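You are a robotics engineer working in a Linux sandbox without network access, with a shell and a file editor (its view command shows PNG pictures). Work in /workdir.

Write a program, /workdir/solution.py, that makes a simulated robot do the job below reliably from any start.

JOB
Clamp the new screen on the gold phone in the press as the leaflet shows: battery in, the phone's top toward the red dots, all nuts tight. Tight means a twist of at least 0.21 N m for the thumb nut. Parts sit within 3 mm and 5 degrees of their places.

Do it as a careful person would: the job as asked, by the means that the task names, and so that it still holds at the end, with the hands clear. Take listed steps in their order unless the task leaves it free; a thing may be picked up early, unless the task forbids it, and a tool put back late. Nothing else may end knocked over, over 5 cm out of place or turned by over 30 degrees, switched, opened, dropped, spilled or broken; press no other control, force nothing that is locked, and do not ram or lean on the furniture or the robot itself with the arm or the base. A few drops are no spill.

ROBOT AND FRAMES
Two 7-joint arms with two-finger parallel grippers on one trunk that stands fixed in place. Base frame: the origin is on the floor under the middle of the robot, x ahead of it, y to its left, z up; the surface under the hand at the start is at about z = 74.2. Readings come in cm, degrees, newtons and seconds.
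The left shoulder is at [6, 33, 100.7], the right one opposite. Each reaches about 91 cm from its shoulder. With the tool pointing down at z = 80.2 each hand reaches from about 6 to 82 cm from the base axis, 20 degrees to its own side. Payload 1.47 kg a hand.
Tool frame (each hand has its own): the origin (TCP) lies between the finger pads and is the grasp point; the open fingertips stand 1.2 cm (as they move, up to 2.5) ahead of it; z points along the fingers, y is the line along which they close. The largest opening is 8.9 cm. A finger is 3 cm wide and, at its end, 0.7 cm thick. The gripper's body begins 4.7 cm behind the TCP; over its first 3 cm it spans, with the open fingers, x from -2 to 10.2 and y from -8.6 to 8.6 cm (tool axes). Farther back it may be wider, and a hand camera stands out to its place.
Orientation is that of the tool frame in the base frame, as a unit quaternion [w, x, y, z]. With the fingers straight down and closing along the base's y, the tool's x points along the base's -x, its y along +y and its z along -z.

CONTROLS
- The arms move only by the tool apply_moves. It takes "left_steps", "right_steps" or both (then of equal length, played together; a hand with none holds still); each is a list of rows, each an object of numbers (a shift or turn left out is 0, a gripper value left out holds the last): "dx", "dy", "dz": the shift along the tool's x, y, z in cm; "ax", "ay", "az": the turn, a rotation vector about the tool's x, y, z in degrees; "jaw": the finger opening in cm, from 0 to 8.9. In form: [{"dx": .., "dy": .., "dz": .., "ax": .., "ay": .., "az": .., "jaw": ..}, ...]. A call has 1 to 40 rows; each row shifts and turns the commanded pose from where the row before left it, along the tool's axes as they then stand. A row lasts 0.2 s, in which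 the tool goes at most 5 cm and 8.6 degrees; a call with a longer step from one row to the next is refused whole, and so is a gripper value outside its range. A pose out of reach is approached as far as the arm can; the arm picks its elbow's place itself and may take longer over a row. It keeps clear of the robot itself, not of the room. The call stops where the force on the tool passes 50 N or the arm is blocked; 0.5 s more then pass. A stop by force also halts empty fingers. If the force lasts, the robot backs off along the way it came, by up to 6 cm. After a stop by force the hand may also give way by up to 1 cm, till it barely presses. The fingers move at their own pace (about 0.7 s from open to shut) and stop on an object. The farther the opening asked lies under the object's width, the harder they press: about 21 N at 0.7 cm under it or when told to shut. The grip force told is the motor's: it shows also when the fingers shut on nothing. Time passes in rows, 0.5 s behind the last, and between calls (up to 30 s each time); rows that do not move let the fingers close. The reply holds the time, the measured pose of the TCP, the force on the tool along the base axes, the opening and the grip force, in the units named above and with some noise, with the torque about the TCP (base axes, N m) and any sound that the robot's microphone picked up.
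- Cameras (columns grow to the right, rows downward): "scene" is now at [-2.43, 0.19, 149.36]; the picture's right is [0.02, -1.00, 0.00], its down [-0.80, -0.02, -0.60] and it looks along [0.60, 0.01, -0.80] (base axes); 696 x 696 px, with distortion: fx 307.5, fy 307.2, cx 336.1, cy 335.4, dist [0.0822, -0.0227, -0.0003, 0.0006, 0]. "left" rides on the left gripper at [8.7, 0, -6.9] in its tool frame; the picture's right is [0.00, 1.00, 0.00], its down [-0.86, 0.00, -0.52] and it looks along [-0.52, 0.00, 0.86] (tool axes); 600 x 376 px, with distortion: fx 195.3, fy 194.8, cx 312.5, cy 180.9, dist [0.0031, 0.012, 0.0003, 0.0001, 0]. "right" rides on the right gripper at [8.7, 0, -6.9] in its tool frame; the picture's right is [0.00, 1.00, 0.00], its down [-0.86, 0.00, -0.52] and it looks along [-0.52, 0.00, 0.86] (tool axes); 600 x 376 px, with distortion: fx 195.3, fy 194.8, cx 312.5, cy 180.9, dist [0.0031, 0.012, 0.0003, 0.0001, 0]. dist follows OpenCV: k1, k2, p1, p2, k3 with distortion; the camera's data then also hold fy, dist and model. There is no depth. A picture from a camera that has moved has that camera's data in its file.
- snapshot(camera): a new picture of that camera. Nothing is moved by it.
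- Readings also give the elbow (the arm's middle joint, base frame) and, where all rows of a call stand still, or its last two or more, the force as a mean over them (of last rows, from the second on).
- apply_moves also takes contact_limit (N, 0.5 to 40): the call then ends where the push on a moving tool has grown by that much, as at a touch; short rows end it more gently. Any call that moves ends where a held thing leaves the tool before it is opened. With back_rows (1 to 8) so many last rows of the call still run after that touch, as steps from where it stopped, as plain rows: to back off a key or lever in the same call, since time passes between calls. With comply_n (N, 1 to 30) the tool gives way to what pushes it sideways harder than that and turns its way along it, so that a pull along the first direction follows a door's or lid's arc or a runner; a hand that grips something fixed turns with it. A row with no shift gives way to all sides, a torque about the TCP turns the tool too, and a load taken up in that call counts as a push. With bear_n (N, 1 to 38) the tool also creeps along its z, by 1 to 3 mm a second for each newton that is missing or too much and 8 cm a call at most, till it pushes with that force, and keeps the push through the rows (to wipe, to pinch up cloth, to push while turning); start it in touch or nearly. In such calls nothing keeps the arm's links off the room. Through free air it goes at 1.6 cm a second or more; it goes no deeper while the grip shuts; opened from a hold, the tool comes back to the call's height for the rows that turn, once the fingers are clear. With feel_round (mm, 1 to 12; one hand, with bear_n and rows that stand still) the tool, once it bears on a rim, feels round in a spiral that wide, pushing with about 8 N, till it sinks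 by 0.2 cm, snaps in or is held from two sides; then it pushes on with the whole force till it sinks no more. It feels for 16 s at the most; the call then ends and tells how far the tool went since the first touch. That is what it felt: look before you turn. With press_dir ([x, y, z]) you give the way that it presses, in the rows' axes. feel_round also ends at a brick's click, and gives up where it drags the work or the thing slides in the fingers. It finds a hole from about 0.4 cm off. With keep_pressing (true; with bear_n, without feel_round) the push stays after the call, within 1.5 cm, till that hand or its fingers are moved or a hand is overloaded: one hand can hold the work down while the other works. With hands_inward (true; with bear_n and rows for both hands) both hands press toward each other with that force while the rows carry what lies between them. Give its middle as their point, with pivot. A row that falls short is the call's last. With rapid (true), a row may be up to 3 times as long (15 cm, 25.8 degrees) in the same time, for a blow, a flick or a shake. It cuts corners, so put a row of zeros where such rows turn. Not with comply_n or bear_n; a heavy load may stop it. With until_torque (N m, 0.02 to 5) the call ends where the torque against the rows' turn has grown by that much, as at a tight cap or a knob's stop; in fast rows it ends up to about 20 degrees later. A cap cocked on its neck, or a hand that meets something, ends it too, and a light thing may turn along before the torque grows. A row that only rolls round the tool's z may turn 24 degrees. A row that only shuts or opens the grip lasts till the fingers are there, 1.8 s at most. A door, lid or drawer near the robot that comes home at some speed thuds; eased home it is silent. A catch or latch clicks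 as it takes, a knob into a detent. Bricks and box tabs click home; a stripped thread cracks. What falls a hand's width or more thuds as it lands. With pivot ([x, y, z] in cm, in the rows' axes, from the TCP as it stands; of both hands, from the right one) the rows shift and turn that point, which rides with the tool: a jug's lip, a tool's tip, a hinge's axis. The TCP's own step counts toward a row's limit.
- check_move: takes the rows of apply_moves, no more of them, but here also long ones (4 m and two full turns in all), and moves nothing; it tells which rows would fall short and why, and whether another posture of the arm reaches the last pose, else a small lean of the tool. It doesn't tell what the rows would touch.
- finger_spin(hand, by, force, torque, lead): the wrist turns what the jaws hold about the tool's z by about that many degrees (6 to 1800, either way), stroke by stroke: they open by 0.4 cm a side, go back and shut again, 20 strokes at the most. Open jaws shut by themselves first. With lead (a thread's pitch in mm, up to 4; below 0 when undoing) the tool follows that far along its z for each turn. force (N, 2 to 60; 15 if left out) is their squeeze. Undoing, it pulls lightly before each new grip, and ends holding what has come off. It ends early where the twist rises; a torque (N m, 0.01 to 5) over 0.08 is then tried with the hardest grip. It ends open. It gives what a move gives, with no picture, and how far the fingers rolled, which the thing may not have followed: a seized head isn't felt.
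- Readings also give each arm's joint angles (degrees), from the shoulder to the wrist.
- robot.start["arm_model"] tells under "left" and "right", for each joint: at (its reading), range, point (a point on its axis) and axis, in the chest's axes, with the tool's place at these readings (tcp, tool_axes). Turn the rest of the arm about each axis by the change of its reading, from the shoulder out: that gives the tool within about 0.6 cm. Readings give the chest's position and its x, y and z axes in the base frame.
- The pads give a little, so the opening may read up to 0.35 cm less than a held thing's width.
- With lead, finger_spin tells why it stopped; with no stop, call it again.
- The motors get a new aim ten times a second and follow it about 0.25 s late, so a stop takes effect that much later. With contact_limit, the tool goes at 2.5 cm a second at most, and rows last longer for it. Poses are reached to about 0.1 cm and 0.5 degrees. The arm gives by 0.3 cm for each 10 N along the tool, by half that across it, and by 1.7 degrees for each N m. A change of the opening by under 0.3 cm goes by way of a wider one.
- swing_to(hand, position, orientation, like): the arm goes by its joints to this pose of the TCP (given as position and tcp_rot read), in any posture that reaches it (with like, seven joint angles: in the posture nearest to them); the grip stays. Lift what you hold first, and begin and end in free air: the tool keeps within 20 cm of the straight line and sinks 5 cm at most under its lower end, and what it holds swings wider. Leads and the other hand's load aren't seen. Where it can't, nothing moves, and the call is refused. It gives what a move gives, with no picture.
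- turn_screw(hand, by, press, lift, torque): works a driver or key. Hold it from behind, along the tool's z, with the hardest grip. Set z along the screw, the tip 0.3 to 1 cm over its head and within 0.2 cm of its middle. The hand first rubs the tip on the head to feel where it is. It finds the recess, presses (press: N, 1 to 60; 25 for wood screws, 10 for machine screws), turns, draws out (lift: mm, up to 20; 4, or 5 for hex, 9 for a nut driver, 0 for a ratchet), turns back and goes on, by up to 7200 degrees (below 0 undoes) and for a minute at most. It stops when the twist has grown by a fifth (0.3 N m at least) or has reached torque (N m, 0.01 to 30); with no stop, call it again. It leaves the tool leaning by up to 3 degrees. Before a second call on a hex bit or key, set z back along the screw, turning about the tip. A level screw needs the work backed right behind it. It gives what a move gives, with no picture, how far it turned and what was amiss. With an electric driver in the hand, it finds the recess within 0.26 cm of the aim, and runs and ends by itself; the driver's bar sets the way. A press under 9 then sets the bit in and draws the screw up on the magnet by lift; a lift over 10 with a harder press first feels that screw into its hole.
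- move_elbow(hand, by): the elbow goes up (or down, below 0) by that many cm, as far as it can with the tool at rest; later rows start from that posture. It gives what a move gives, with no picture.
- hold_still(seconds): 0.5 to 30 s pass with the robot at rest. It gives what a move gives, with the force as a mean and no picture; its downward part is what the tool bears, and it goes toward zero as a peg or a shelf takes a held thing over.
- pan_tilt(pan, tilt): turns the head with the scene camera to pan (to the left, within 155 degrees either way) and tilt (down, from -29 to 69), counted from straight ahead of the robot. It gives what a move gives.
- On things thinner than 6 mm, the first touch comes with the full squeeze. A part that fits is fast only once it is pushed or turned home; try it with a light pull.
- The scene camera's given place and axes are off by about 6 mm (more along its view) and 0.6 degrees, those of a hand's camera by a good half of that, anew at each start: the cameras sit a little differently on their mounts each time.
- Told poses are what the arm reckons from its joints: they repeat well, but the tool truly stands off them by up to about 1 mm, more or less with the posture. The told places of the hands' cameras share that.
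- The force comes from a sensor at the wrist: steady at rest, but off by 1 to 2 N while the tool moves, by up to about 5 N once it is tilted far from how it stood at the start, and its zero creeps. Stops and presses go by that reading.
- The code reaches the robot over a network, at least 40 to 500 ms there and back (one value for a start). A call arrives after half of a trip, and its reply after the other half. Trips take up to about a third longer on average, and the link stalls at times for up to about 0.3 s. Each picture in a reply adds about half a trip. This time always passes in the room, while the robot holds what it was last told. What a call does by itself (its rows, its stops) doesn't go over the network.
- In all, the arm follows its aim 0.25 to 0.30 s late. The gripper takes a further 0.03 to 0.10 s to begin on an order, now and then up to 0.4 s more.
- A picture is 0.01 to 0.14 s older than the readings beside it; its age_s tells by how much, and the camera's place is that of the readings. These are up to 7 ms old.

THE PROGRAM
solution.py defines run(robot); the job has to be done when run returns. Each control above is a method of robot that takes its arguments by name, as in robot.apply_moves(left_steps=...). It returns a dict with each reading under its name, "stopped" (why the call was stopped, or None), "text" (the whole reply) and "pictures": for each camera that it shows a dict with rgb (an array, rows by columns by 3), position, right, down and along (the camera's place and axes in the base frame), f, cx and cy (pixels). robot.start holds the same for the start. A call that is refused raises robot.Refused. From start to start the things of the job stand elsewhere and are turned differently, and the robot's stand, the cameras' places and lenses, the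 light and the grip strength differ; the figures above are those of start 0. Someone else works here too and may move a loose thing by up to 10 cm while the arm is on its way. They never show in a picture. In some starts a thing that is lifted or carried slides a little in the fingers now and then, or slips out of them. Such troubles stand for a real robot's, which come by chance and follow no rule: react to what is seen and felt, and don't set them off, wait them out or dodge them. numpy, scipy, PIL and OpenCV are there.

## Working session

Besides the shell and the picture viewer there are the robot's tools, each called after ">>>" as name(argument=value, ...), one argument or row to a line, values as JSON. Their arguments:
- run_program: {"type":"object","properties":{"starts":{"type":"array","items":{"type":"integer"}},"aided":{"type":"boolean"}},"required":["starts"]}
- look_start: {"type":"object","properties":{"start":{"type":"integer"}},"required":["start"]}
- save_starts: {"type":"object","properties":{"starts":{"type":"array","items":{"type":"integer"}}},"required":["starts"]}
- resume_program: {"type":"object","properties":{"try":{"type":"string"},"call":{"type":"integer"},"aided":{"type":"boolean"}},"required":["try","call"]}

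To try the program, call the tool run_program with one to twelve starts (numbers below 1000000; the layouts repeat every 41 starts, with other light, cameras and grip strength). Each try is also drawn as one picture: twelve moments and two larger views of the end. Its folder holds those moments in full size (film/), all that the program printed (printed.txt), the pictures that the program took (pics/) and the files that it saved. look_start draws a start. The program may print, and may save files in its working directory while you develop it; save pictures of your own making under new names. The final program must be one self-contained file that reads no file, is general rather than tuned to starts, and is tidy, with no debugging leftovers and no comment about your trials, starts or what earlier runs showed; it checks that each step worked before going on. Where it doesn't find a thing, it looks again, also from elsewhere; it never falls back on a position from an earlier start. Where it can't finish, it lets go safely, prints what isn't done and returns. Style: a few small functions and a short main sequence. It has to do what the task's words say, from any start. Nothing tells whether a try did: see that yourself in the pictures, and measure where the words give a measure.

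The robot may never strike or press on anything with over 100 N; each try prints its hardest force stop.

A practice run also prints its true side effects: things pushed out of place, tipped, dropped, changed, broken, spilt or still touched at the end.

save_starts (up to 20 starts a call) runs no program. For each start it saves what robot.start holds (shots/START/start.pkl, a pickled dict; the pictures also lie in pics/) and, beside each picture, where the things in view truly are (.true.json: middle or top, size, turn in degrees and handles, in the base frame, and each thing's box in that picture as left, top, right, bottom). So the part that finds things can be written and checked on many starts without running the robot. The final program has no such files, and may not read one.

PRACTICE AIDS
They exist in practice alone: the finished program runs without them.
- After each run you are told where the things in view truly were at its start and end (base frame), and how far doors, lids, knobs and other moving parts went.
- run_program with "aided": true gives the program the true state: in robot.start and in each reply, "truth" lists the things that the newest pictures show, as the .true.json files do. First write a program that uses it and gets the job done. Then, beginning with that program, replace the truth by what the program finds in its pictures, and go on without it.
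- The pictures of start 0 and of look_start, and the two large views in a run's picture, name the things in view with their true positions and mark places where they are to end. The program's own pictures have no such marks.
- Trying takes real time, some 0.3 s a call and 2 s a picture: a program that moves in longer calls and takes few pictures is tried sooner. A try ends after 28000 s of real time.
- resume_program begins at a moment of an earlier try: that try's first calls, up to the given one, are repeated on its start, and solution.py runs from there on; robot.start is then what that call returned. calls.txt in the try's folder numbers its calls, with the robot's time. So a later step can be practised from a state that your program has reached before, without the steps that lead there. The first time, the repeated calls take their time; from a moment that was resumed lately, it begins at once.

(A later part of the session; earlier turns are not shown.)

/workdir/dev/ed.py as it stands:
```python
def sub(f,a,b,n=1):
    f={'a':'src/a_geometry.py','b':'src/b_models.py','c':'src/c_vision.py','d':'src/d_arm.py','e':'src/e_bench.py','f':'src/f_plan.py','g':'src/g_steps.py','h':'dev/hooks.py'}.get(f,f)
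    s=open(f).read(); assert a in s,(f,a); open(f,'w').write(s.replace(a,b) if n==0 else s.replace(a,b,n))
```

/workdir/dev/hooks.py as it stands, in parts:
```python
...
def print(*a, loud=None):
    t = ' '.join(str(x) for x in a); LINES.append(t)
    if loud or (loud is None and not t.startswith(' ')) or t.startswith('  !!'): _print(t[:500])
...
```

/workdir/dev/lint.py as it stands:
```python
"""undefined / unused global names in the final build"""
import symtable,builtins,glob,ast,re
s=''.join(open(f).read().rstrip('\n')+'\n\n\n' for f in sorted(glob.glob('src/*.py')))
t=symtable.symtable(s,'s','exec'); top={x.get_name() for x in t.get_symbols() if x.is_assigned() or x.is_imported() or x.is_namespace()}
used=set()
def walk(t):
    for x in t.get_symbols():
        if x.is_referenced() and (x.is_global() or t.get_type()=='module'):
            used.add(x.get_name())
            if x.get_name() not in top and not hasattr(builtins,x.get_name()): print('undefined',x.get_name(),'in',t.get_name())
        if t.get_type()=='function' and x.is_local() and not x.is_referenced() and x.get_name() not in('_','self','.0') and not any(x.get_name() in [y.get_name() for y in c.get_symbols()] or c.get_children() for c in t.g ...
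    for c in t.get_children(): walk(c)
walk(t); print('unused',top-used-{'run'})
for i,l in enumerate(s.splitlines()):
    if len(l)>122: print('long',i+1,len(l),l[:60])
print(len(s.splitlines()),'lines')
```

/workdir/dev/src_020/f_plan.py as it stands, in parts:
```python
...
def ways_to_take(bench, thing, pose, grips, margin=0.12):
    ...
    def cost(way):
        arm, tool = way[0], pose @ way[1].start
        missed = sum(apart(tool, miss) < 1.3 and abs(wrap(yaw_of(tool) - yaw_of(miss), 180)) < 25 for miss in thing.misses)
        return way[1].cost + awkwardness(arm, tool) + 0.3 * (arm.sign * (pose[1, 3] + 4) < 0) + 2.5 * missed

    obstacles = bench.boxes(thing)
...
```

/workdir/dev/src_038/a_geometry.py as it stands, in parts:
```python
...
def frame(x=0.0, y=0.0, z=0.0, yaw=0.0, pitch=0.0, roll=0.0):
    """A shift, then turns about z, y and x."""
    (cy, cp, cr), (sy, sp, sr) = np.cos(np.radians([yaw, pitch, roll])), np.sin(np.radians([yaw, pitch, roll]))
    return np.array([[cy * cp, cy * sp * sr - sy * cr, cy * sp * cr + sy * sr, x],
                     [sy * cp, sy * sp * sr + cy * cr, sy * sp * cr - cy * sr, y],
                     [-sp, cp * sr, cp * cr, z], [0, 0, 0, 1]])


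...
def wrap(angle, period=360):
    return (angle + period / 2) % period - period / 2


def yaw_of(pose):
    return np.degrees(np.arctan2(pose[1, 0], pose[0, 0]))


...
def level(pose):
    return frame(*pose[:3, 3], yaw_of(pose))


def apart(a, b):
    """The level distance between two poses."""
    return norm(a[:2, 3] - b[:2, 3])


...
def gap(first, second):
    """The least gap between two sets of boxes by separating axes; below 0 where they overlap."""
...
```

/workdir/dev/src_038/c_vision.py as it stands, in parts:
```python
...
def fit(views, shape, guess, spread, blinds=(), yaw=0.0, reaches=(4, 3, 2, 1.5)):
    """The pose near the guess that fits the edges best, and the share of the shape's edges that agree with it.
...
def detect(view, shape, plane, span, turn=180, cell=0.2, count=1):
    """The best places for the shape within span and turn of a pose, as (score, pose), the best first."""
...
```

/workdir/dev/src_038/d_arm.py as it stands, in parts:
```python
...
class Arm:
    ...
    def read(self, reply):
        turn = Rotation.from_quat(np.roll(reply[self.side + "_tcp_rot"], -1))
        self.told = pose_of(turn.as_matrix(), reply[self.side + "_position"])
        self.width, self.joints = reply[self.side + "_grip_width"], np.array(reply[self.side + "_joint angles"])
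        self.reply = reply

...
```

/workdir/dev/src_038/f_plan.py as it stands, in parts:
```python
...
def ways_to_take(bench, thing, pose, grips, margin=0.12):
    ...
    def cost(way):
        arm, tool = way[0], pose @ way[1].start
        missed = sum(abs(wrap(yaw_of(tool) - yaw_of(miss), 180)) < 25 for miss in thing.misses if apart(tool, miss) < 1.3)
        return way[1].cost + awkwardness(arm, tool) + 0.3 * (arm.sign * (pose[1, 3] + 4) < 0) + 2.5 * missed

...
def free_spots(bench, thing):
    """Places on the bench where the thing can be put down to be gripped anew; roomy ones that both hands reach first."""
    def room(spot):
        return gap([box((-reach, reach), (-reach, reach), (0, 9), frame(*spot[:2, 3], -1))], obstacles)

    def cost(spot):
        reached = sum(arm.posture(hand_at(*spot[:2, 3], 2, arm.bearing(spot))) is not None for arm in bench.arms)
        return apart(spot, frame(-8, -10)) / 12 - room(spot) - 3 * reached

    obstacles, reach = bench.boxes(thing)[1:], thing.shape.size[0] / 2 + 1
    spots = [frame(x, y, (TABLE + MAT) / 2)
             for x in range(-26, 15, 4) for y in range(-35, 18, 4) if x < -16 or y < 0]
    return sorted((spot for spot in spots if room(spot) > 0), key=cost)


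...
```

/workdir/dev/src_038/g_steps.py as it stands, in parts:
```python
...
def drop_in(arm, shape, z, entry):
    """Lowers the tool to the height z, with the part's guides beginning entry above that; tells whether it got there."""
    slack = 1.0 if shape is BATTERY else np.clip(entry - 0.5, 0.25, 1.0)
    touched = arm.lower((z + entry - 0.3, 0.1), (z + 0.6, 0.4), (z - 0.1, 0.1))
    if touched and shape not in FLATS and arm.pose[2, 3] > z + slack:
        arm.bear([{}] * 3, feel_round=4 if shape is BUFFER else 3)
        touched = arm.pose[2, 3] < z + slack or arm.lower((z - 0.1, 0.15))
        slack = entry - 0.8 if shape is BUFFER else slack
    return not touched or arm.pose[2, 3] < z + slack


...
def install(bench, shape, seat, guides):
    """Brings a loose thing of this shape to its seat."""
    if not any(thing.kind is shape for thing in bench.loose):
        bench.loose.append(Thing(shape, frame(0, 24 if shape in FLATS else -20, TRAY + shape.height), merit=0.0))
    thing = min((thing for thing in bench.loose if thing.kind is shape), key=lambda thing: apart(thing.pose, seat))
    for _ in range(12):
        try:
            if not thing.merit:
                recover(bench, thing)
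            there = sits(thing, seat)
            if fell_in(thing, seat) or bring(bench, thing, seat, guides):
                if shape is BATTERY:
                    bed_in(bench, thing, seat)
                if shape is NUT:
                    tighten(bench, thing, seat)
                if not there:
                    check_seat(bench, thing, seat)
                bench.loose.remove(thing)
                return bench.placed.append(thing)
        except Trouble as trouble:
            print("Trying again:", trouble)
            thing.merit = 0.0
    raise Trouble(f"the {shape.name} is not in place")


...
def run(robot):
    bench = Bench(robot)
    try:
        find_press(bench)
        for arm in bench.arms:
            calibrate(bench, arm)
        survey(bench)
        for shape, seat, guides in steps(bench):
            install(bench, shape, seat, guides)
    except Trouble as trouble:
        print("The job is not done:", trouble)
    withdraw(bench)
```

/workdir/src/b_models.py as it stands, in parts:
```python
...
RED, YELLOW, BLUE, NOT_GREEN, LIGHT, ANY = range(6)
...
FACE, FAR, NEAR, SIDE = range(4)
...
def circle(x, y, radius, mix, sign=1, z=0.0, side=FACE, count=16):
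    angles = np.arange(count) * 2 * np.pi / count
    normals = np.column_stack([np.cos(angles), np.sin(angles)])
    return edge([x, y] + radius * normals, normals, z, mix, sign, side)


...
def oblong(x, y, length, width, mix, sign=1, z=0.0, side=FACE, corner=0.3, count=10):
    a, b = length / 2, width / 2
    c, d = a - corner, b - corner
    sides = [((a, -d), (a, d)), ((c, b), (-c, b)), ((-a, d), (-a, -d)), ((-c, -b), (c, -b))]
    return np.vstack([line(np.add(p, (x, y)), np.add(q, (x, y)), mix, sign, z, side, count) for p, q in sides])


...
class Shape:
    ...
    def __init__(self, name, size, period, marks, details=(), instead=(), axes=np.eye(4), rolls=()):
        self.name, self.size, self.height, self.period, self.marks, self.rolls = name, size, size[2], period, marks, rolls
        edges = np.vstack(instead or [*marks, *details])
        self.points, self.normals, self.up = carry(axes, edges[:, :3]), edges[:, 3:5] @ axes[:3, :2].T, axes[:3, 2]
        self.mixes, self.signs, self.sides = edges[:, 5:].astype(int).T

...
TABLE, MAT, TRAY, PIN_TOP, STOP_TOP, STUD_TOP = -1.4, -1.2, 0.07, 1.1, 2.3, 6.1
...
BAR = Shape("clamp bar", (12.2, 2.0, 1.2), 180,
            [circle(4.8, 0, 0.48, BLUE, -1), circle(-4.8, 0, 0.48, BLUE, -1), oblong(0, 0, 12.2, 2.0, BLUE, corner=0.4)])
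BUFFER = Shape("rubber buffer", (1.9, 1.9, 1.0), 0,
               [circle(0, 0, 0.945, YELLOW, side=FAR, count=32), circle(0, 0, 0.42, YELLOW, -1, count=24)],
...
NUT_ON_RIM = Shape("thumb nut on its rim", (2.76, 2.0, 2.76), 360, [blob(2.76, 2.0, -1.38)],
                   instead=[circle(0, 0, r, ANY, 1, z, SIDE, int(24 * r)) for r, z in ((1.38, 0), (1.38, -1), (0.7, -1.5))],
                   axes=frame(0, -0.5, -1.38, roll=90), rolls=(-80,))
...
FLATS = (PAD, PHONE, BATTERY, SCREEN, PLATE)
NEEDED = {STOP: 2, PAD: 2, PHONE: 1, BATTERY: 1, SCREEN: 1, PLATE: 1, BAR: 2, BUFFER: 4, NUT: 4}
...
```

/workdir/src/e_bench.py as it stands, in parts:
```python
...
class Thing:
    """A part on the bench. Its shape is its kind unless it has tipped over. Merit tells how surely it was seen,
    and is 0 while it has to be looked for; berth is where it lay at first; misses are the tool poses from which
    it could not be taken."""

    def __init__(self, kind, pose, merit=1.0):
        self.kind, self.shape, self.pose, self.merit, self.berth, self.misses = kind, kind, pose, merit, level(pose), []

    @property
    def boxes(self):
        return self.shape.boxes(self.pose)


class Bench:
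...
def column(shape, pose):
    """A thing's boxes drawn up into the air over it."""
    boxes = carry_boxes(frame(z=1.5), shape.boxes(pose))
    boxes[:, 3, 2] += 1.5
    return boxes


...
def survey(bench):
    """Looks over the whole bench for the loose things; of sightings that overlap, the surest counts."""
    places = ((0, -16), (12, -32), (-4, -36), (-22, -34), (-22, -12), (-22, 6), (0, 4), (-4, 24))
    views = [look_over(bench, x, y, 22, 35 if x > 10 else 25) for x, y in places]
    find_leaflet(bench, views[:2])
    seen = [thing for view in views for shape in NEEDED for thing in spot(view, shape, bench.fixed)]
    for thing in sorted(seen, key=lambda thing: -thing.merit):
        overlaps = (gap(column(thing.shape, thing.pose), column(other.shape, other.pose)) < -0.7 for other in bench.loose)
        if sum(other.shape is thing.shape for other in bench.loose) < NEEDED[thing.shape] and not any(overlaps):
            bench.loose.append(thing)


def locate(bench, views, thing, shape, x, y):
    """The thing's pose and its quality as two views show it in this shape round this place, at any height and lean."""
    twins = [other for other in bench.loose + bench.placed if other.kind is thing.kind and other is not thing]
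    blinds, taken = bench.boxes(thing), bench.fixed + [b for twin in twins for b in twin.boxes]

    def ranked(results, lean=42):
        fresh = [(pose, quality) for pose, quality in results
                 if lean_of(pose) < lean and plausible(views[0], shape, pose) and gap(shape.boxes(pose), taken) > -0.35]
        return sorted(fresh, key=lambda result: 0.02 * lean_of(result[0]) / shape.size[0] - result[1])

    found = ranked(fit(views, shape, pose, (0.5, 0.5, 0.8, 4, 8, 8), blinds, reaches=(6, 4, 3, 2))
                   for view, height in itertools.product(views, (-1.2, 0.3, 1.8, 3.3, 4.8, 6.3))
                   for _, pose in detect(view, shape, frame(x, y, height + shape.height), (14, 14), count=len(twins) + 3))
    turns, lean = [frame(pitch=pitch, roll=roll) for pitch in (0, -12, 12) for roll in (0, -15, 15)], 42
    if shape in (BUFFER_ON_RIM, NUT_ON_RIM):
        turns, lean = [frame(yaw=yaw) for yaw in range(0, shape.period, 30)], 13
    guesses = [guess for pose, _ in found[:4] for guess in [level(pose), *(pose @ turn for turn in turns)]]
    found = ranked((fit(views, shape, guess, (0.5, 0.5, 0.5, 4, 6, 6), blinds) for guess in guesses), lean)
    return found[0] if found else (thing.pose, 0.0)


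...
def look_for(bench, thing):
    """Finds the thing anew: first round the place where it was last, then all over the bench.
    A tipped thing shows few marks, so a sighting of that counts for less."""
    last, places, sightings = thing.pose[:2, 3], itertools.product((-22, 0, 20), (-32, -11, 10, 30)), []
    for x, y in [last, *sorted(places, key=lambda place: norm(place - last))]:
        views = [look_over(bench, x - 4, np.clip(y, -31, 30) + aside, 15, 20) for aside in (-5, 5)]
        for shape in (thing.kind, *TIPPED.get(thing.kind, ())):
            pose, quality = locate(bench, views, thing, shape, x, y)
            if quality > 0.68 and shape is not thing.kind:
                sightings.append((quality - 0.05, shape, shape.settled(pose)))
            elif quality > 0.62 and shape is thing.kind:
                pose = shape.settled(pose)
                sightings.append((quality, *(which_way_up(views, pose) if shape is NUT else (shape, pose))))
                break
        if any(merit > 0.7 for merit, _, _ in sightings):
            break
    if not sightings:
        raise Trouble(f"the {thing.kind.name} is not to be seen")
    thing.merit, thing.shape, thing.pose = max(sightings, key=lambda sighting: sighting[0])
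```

>>> resume_program(
  try="runs/038_start48",
  call=591,
  aided=true,
)

```text
start 48: the program ran to its end; ended at 1711 s after 81 calls; force stops 0; side effects: none; picture: runs/040_start48/film.png
truly, at the start (base frame, cm): end stop middle [47.0, -26.8, 75.3], turned 57.0 degrees; end stop middle [56.3, -36.3, 75.3], turned -22.0 degrees; silicone pad middle [44.9, 13.9, 75.6], turned -90.0 degrees; silicone pad middle [60.9, 14.0, 75.7], turned -90.0 degrees; open phone middle [44.8, 22.9, 75.7], turned -90.0 degrees; flat battery pack middle [44.8, 31.9, 75.6], turned -90.0 degrees; new screen middle [60.8, 23.0, 75.6], turned -90.0 degrees; press plate middle [60.8, 32.0, 76.0], turned -90.0 degrees; clamp bar middle [69.8, -17.3, 74.8], turned 40.0 degrees; clamp bar middle [71.1, -31.7, 74.8], turned -62.0 degrees; rubber buffer middle [43.6, 1.7, 74.5], turned -72.0 degrees; rubber buffer middle [59.4, -13.8, 74.7], turned -154.0 degrees; rubber buffer middle [39.2, -13.7, 74.5], turned 173.0 degrees; rubber buffer middle [54.8, -22.0, 74.7], turned -130.0 degrees; thumb nut middle [70.5, -4.5, 74.9], turned -29.0 degrees; thumb nut middle [50.6, -13.3, 74.9], turned 67.0 degrees
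truly, at the end (base frame, cm): end stop middle [64.9, -0.5, 76.5], turned -90.0 degrees; end stop middle [51.2, -0.5, 76.5], turned 90.0 degrees; press plate middle [58.1, -0.5, 77.8], turned -90.0 degrees; clamp bar middle [61.8, -0.4, 78.9], turned 90.0 degrees; clamp bar middle [54.2, -0.4, 78.9], turned 90.0 degrees; rubber buffer middle [54.1, -5.2, 80.0], turned -76.0 degrees; rubber buffer middle [54.3, 4.3, 80.0], turned 173.0 degrees; rubber buffer middle [61.8, -5.2, 80.0], turned -113.0 degrees; thumb nut middle [61.8, -5.3, 81.2], turned 53.0 degrees; thumb nut middle [54.2, -5.3, 81.2], turned 151.0 degrees; thumb nut middle [61.8, 4.3, 81.2], turned 148.0 degrees; thumb nut middle [54.2, 4.3, 81.2], turned -11.0 degrees; green mended phone middle [50.0, -49.0, 82.2], turned -180.0 degrees; purple mended phone middle [54.0, -49.0, 82.2], turned -180.0 degrees; parts board middle [52.8, 22.9, 74.8], turned -90.0 degrees; red mended phone middle [58.0, -49.0, 82.2], turned -180.0 degrees
ntre': [54.2, 4.3, 81.2], 'yaw': -11.0, 'tilt': 0, 'foot_top_z': [80.5, 82.0]}]
BEFORE [{'centre': [61.8, -5.3, 81.2], 'yaw': 54.0, 'tilt': 0, 'foot_top_z': [80.5, 82.0]}, {'centre': [54.2, -5.3, 81.2], 'yaw': 151.0, 'tilt': 0, 'foot_top_z': [80.5, 82.0]}, {'centre': [61.8, 4.3, 81.2], 'yaw': 148.0, 'tilt': 0, 'foot_top_z': [80.5, 82.0]}, {'centre': [54.2, 4.3, 81.2], 'yaw': -11.0, 'tilt': 0, 'foot_top_z': [80.5, 82.0]}]
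NUT [-3.8  -4.78  6.64] right [(-0.6, 0.24)]
AFTER [{'centre': [61.8, -5.3, 81.2], 'yaw': 54.0, 'tilt': 0, 'foot_top_z': [80.5, 82.0]}, {'centre': [54.2, -5.3, 81.2], 'yaw': 151.0, 'tilt': 0, 'foot_top_z': [80.5, 82.0]}, {'centre': [61.8, 4.3, 81.2], 'yaw': 148.0, 'tilt': 0, 'foot_top_z': [80.5, 82.0]}, {'centre': [54.2, 4.3, 81.2], 'yaw': -11.0, 'tilt': 0, 'foot_top_z': [80.5, 82.0]}]
BEFORE [{'centre': [61.8, -5.3, 81.2], 'yaw': 54.0, 'tilt': 0, 'foot_top_z': [80.5, 82.0]}, {'centre': [54.2, -5.3, 81.2], 'yaw': 151.0, 'tilt': 0, 'foot_top_z': [80.5, 82.0]}, {'centre': [61.8, 4.3, 81.2], 'yaw': 148.0, 'tilt': 0, 'foot_top_z': [80.5, 82.0]}, {'centre': [54.2, 4.3, 81.2], 'yaw': -11.0, 'tilt': 0, 'foot_top_z': [80.5, 82.0]}]
NUT [ 3.81 -4.78  6.64] right [(-1.0, 0.03), (-2.0, 0.03), (-3.1, -0.07), (-4.2, 0.1), (-5.3, 0.17), (-6.2, 0.17), (-7.5, 0.21), (-8.6, 0.29)]
AFTER [{'centre': [61.8, -5.3, 81.2], 'yaw': 53.0, 'tilt': 0, 'foot_top_z': [80.5, 82.0]}, {'centre': [54.2, -5.3, 81.2], 'yaw': 151.0, 'tilt': 0, 'foot_top_z': [80.5, 82.0]}, {'centre': [61.8, 4.3, 81.2], 'yaw': 148.0, 'tilt': 0, 'foot_top_z': [80.5, 82.0]}, {'centre': [54.2, 4.3, 81.2], 'yaw': -11.0, 'tilt': 0, 'foot_top_z': [80.5, 82.0]}]
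BEFORE [{'centre': [61.8, -5.3, 81.2], 'yaw': 53.0, 'tilt': 0, 'foot_top_z': [80.5, 82.0]}, {'centre': [54.2, -5.3, 81.2], 'yaw': 151.0, 'tilt': 0, 'foot_top_z': [80.5, 82.0]}, {'centre': [61.8, 4.3, 81.2], 'yaw': 148.0, 'tilt': 0, 'foot_top_z': [80.5, 82.0]}, {'centre': [54.2, 4.3, 81.2], 'yaw': -11.0, 'tilt': 0, 'foot_top_z': [80.5, 82.0]}]
NUT [-3.78  4.83  6.64] left [(-0.8, 0.07), (-2.1, 0.09), (-3.0, 0.07), (-4.5, 0.08), (-5.5, 0.06), (-6.7, 0.01), (-7.8, -0.02), (-8.6, 0.06)]
AFTER [{'centre': [61.8, -5.3, 81.2], 'yaw': 53.0, 'tilt': 0, 'foot_top_z': [80.5, 82.0]}, {'centre': [54.2, -5.3, 81.2], 'yaw': 151.0, 'tilt': 0, 'foot_top_z': [80.5, 82.0]}, {'centre': [61.8, 4.3, 81.2], 'yaw': 148.0, 'tilt': 0, 'foot_top_z': [80.5, 82.0]}, {'centre': [54.2, 4.3, 81.2], 'yaw': -11.0, 'tilt': 0, 'foot_top_z': [80.5, 82.0]}]
end call 664 real 178
```

```bash
cd /workdir && grep "^NUT" runs/040_start48/log.txt | cut -c1-220; grep -n "_run_code\| jaw" runs/040_start48/log.txt | cut -c1-150 | sed -n 1,50p
```

```text
NUT [3.78 4.81 6.58] left [(-0.7, 0.19), (-2.0, 0.22), (-2.9, 0.18), (-4.2, 0.29)]
NUT [-3.8  -4.78  6.64] right [(-0.6, 0.24)]
NUT [ 3.81 -4.78  6.64] right [(-1.0, 0.03), (-2.0, 0.03), (-3.1, -0.07), (-4.2, 0.1), (-5.3, 0.17), (-6.2, 0.17), (-7.5, 0.21), (-8.6, 0.29)]
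NUT [-3.78  4.83  6.64] left [(-0.8, 0.07), (-2.1, 0.09), (-3.0, 0.07), (-4.5, 0.08), (-5.5, 0.06), (-6.7, 0.01), (-7.8, -0.02), (-8.6, 0.06)]
8:    #598 t1618 l _run_code/<module> [  3.81   4.75   8.1  -15.27   0.47] w4.16 g0.1 F[-0.2, 0.1, -0.4] T[-0.03, 0.0, -0.02]
9:    #599 t1619 l jaw [  3.83   4.81   8.1  -15.27   0.36] w2.72 g22.1 F[0.9, 0.9, -0.8] T[0.01, -0.02, -0.07]
10:    #600 t1620 l _run_code/<module> [  3.83   4.81   8.1  -15.27   0.34] w2.72 g22.0 F[-1.0, 2.7, 0.7] T[0.09, -0.02, -0.02]
11:    #601 t1622 l _run_code/<module> [  3.81   4.81   8.1  -15.97   0.23] w2.72 g22.1 F[-0.6, 1.3, -0.8] T[-0.03, 0.05, 0.17]
12:    #602 t1623 l _run_code/<module> [  3.8    4.81   8.09 -17.23   0.11] w2.72 g22.1 F[-0.3, 0.7, -0.7] T[-0.09, 0.01, 0.2]
13:    #603 t1624 l _run_code/<module> [  3.8    4.81   8.09 -18.17   0.11] w2.72 g22.0 F[-0.7, 0.2, -0.3] T[-0.05, 0.0, 0.16]
14:    #604 t1625 l _run_code/<module> [  3.8    4.81   8.09 -19.43   0.  ] w2.72 g21.0 F[-0.1, 0.5, -0.4] T[-0.1, -0.01, 0.27]
16:    #605 t1626 l jaw [  3.8    4.81   8.09 -19.9    0.  ] w4.16 g0.1 F[-0.4, 0.4, -0.3] T[-0.07, -0.04, -0.03]
29:    #616 t1646 r _run_code/<module> [-3.83 -4.82  8.07 14.58  0.26] w4.16 g0.1 F[-0.1, 0.6, 1.2] T[-0.1, -0.01, -0.04]
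30:    #617 t1647 r jaw [-3.84 -4.79  8.08 14.7   0.26] w2.72 g22.1 F[-0.8, 0.9, 1.8] T[0.06, -0.02, -0.05]
31:    #618 t1648 r _run_code/<module> [-3.84 -4.79  8.08 14.7   0.26] w2.72 g22.0 F[-1.0, 1.3, 1.7] T[0.07, -0.04, -0.03]
32:    #619 t1649 r _run_code/<module> [-3.84 -4.79  8.08 14.11  0.26] w2.72 g21.9 F[-0.2, 0.6, 1.5] T[-0.04, -0.03, 0.2]
34:    #620 t1650 r jaw [-3.84 -4.79  8.08 13.66  0.26] w4.16 g0.1 F[-0.2, 0.6, 1.4] T[-0.09, -0.01, -0.05]
45:    #629 t1662 r _run_code/<module> [ 3.81 -4.74  8.14 14.7   0.26] w4.16 g0.1 F[-0.3, 0.2, 1.1] T[-0.04, -0.05, -0.05]
46:    #630 t1663 r jaw [ 3.81 -4.74  8.15 14.7   0.26] w2.76 g22.1 F[-0.4, 0.2, 1.3] T[-0.08, -0.06, -0.09]
47:    #631 t1664 r _run_code/<module> [ 3.81 -4.74  8.15 14.58  0.26] w2.76 g22.4 F[-0.6, 0.4, 1.3] T[-0.13, -0.08, -0.06]
48:    #632 t1665 r _run_code/<module> [ 3.81 -4.74  8.15 13.54  0.26] w2.76 g21.5 F[-0.4, 0.8, 1.2] T[-0.16, -0.09, -0.02]
49:    #633 t1666 r _run_code/<module> [ 3.81 -4.74  8.15 12.62  0.34] w2.76 g21.9 F[-0.6, 0.7, 1.1] T[-0.1, -0.05, -0.02]
50:    #634 t1668 r _run_code/<module> [ 3.81 -4.74  8.15 11.47  0.36] w2.72 g22.4 F[-0.3, 0.5, 1.1] T[-0.04, -0.02, -0.12]
51:    #635 t1669 r _run_code/<module> [ 3.82 -4.74  8.15 10.43  0.36] w2.72 g22.1 F[0.0, 0.2, 1.2] T[-0.06, 0.0, 0.05]
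52:    #636 t1670 r _run_code/<module> [ 3.82 -4.74  8.15  9.28  0.26] w2.72 g22.1 F[0.1, 0.5, 1.2] T[-0.1, -0.05, 0.12]
53:    #637 t1671 r _run_code/<module> [ 3.82 -4.74  8.15  8.37  0.26] w2.68 g22.3 F[-0.1, 0.1, 1.1] T[-0.03, -0.02, 0.12]
54:    #638 t1672 r _run_code/<module> [ 3.82 -4.74  8.15  7.1   0.26] w2.72 g21.6 F[-0.6, -0.1, 1.4] T[-0.13, -0.1, 0.16]
55:    #639 t1674 r _run_code/<module> [ 3.83 -4.74  8.15  5.95  0.26] w2.72 g21.6 F[0.5, 0.8, 1.1] T[-0.13, -0.02, 0.24]
57:    #640 t1675 r jaw [ 3.84 -4.74  8.14  5.49  0.51] w4.16 g0.0 F[-0.3, 0.4, 1.1] T[-0.08, -0.03, -0.05]
70:    #651 t1694 l _run_code/<module> [ -3.77   4.86   8.04 -14.8    0.36] w4.16 g0.0 F[-0.1, 0.2, -0.7] T[-0.03, 0.01, -0.02]
71:    #652 t1695 l jaw [ -3.8    4.81   8.06 -14.91   0.51] w2.8 g22.5 F[-0.5, -1.7, -0.4] T[-0.11, 0.03, -0.09]
72:    #653 t1696 l _run_code/<module> [ -3.8    4.81   8.06 -14.91   0.36] w2.8 g21.5 F[-1.0, -2.3, -0.8] T[0.06, -0.08, -0.09]
73:    #654 t1697 l _run_code/<module> [ -3.79   4.82   8.06 -15.72   0.51] w2.8 g22.0 F[-0.1, -3.2, -0.6] T[-0.06, -0.02, 0.05]
74:    #655 t1698 l _run_code/<module> [ -3.78   4.81   8.06 -17.     0.58] w2.76 g21.5 F[0.1, -3.3, -0.6] T[-0.13, 0.03, 0.07]
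75:    #656 t1700 l _run_code/<module> [ -3.77   4.81   8.06 -17.93   0.57] w2.76 g22.2 F[-0.3, -3.1, -0.3] T[-0.18, -0.01, 0.05]
76:    #657 t1701 l _run_code/<module> [ -3.75   4.81   8.06 -19.43   0.57] w2.76 g21.9 F[-0.4, -3.6, -0.3] T[-0.1, -0.03, 0.06]
77:    #658 t1702 l _run_code/<module> [ -3.73   4.8    8.05 -20.38   0.23] w2.76 g21.3 F[-0.7, -3.7, -0.6] T[-0.15, -0.03, 0.04]
78:    #659 t1703 l _run_code/<module> [ -3.73   4.81   8.06 -21.66   0.51] w2.76 g21.5 F[-0.7, -3.3, -0.4] T[-0.12, -0.01, -0.01]
79:    #660 t1704 l _run_code/<module> [ -3.73   4.81   8.06 -22.71   0.47] w2.72 g21.7 F[-0.6, -3.3, -0.4] T[-0.09, -0.02, -0.04]
80:    #661 t1706 l _run_code/<module> [ -3.73   4.81   8.06 -23.52   0.47] w2.72 g21.9 F[-0.3, -3.5, -0.6] T[-0.05, 0.0, 0.04]
82:    #662 t1707 l jaw [ -3.72   4.9    8.05 -24.11   0.47] w4.16 g0.0 F[0.2, 0.3, -0.9] T[-0.05, 0.05, -0.02]
```

```bash
cd /workdir && for d in runs/0{26,30,38}_*; do grep -c "stock" $d/log.txt; done | sort | uniq -c; cat > /tmp/e.py <<'E'
exec(open('dev/ed.py').read())
sub('e','''    and is 0 while it has to be looked for; berth is where it lay at first; misses are the tool poses from which
    it could not be taken."""

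    def __init__(self, kind, pose, merit=1.0):
        self.kind, self.shape, self.pose, self.merit, self.berth, self.misses = kind, kind, pose, merit, level(pose), []
''','''    and is 0 while it has to be looked for; berth is where it was first seen; misses are the tool poses from which
    it could not be taken."""

    def __init__(self, kind, pose, merit):
        self.kind, self.shape, self.pose, self.merit, self.misses = kind, kind, pose, merit, []
        self.berth = level(pose) if merit else None
''')
sub('e','''    thing.merit, thing.shape, thing.pose = max(sightings, key=lambda sighting: sighting[0])''',
'''    thing.merit, thing.shape, thing.pose = max(sightings, key=lambda sighting: sighting[0])
    if thing.berth is None:
        thing.berth = level(thing.pose)''')
sub('g','''Thing(shape, frame(0, 24 if shape in FLATS else -20, TRAY + shape.height), merit=0.0)''','''Thing(shape, seat, merit=0.0)''')
sub('g','''        print("The job is not done:", trouble)
''','''        order = [shape.name for shape, count in NEEDED.items()
                 for _ in range(count - sum(thing.kind is shape for thing in bench.placed))]
        print(f"The job is not done: {trouble}. Not yet in place: {', '.join(order)}.")
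'''.replace('order','missing'))
E
python /tmp/e.py; python dev/build.py final; python dev/lint.py; grep -n "Thing(" src/*.py dev/hooks.py | cut -c1-140
```

```text
      1 0
     35 18
1397 lines
unused local x in oblong
unused local y in oblong
unused local mix in oblong
unused local sign in oblong
unused local z in oblong
unused local side in oblong
unused local count in oblong
unused local x in pit
unused local y in pit
unused local length in pit
unused local width in pit
unused local shape in fit
unused local blinds in fit
unused local pose in misses
unused local tip in hand_boxes
unused local y in hand_boxes
unused local but in boxes
unused local body in travel
unused local obstacles in travel
unused local slack in travel
unused local lean in ranked
unused {'SIDE', 'depth'}
long 250 124                    instead=[circle(0, 0, r, ANY, 1, z, SIDE,
1399 lines
src/e_bench.py:183:            things.append(Thing(shape, pose, score * quality * (30 / norm(pose[:3, 3] - eye)) ** 0.3))
src/g_steps.py:254:        bench.loose.append(Thing(shape, seat, merit=0.0))
dev/hooks.py:20:    bench.loose = [Thing(by[x[0]], x[1], x[2]) for x in s['loose']]
dev/hooks.py:23:    bench.placed = [Thing(by[n], p, m) for n, p, m in s['placed']]
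```

```bash
cd /workdir && awk 'length>120{print FILENAME":"FNR": "length}' src/*.py; for d in runs/0{26,30,38}_*; do [ $(grep -c "stock" $d/log.txt) = 0 ] && echo $d && tail -3 $d/log.txt | cut -c1-150; done; grep -n "SIDE\b" src/*.py | cut -c1-100 | head; python -m pyflakes solution.py 2>&1 | head
```

```text
src/b_models.py:68: 122
src/b_models.py:115: 121
src/b_models.py:136: 124
src/e_bench.py:218: 122
src/e_bench.py:235: 122
src/f_plan.py:76: 122
src/f_plan.py:109: 121
src/g_steps.py:75: 121
runs/030_start48
    #45 t74 r withdraw/travel/follow [-22.01 -39.97  27.13  -0.05   0.41] w8.88 g0.1 F[0.6, 0.4, -0.4] T[-0.06, 0.08, -0.02]
    #46 t75 r swing_totravel/straighten/swing [-21.97 -40.01  26.98   0.06   0.26] w8.88 g0.0 F[0.1, 0.2, -0.1] T[-0.03, 0.01, 0.0]
end call 46 real 89
src/b_models.py:9:FACE, FAR, NEAR, SIDE = range(4)
src/b_models.py:130:BAR_ON_SIDE = Shape("clamp bar on its side", (12.2, 1.2, 2.0), 180, [outline(12.
src/b_models.py:136:                   instead=[circle(0, 0, r, ANY, 1, z, SIDE, int(24 * r)) for r,
src/b_models.py:142:TIPPED = {STOP: (STOP_ON_EARS, STOP_ON_BACK), BAR: (BAR_ON_SIDE,), BUFFER: (BUFF
src/f_plan.py:12:         BAR_ON_SIDE: [(0, x, 0, 1.2, 0.6, abs(x) / 1.5) for x in (0, 1.5, -1.5, 3.
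python3.13: No module named pyflakes
```

```bash
cd /workdir && cat > /tmp/e.py <<'E'
exec(open('dev/ed.py').read())
sub('b','''        self.name, self.size, self.height, self.period, self.marks, self.rolls = name, size, size[2], period, marks, rolls
''','''        self.name, self.size, self.height, self.period = name, size, size[2], period
        self.marks, self.rolls = marks, rolls
''')
sub('b','''            [circle(4.8, 0, 0.48, BLUE, -1), circle(-4.8, 0, 0.48, BLUE, -1), oblong(0, 0, 12.2, 2.0, BLUE, corner=0.4)])''',
'''            [circle(4.8, 0, 0.48, BLUE, -1), circle(-4.8, 0, 0.48, BLUE, -1),
             oblong(0, 0, 12.2, 2.0, BLUE, corner=0.4)])''')
sub('b','''                   instead=[circle(0, 0, r, ANY, 1, z, SIDE, int(24 * r)) for r, z in ((1.38, 0), (1.38, -1), (0.7, -1.5))],''',
'''                   instead=[circle(0, 0, radius, ANY, 1, z, SIDE, int(24 * radius))
                            for radius, z in ((1.38, 0), (1.38, -1), (0.7, -1.5))],''')
sub('e','''        overlaps = (gap(column(thing.shape, thing.pose), column(other.shape, other.pose)) < -0.7 for other in bench.loose)
''','''        room = column(thing.shape, thing.pose)
        overlaps = (gap(room, column(other.shape, other.pose)) < -0.7 for other in bench.loose)
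''')
sub('e','''    found = ranked(fit(views, shape, pose, (0.5, 0.5, 0.8, 4, 8, 8), blinds, reaches=(6, 4, 3, 2))
                   for view, height in itertools.product(views, (-1.2, 0.3, 1.8, 3.3, 4.8, 6.3))
                   for _, pose in detect(view, shape, frame(x, y, height + shape.height), (14, 14), count=len(twins) + 3))
''','''    planes = [frame(x, y, z + shape.height) for z in (-1.2, 0.3, 1.8, 3.3, 4.8, 6.3)]
    found = ranked(fit(views, shape, pose, (0.5, 0.5, 0.8, 4, 8, 8), blinds, reaches=(6, 4, 3, 2))
                   for view, plane in itertools.product(views, planes)
                   for _, pose in detect(view, shape, plane, (14, 14), count=len(twins) + 3))
''')
sub('f','''        missed = sum(abs(wrap(yaw_of(tool) - yaw_of(miss), 180)) < 25 for miss in thing.misses if apart(tool, miss) < 1.3)
''','''        missed = sum(apart(tool, miss) < 1.3 and abs(wrap(yaw_of(tool) - yaw_of(miss), 180)) < 25
                     for miss in thing.misses)
''')
sub('f','''    """Places on the bench where the thing can be put down to be gripped anew; roomy ones that both hands reach first."""''',
'''    """Places where the thing can be put down to be gripped anew; roomy ones that both hands reach come first."""''')
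sub('g','''    """Lowers the tool to the height z, with the part's guides beginning entry above that; tells whether it got there."""''',
'''    """Lowers the tool to the height z, the part's guides beginning entry above that; tells whether it got there."""''')
E
python /tmp/e.py; awk 'length>120{print FILENAME":"FNR": "length}' src/*.py; python dev/build.py; cp -r src dev/src_041
```

```text
1526 lines
```

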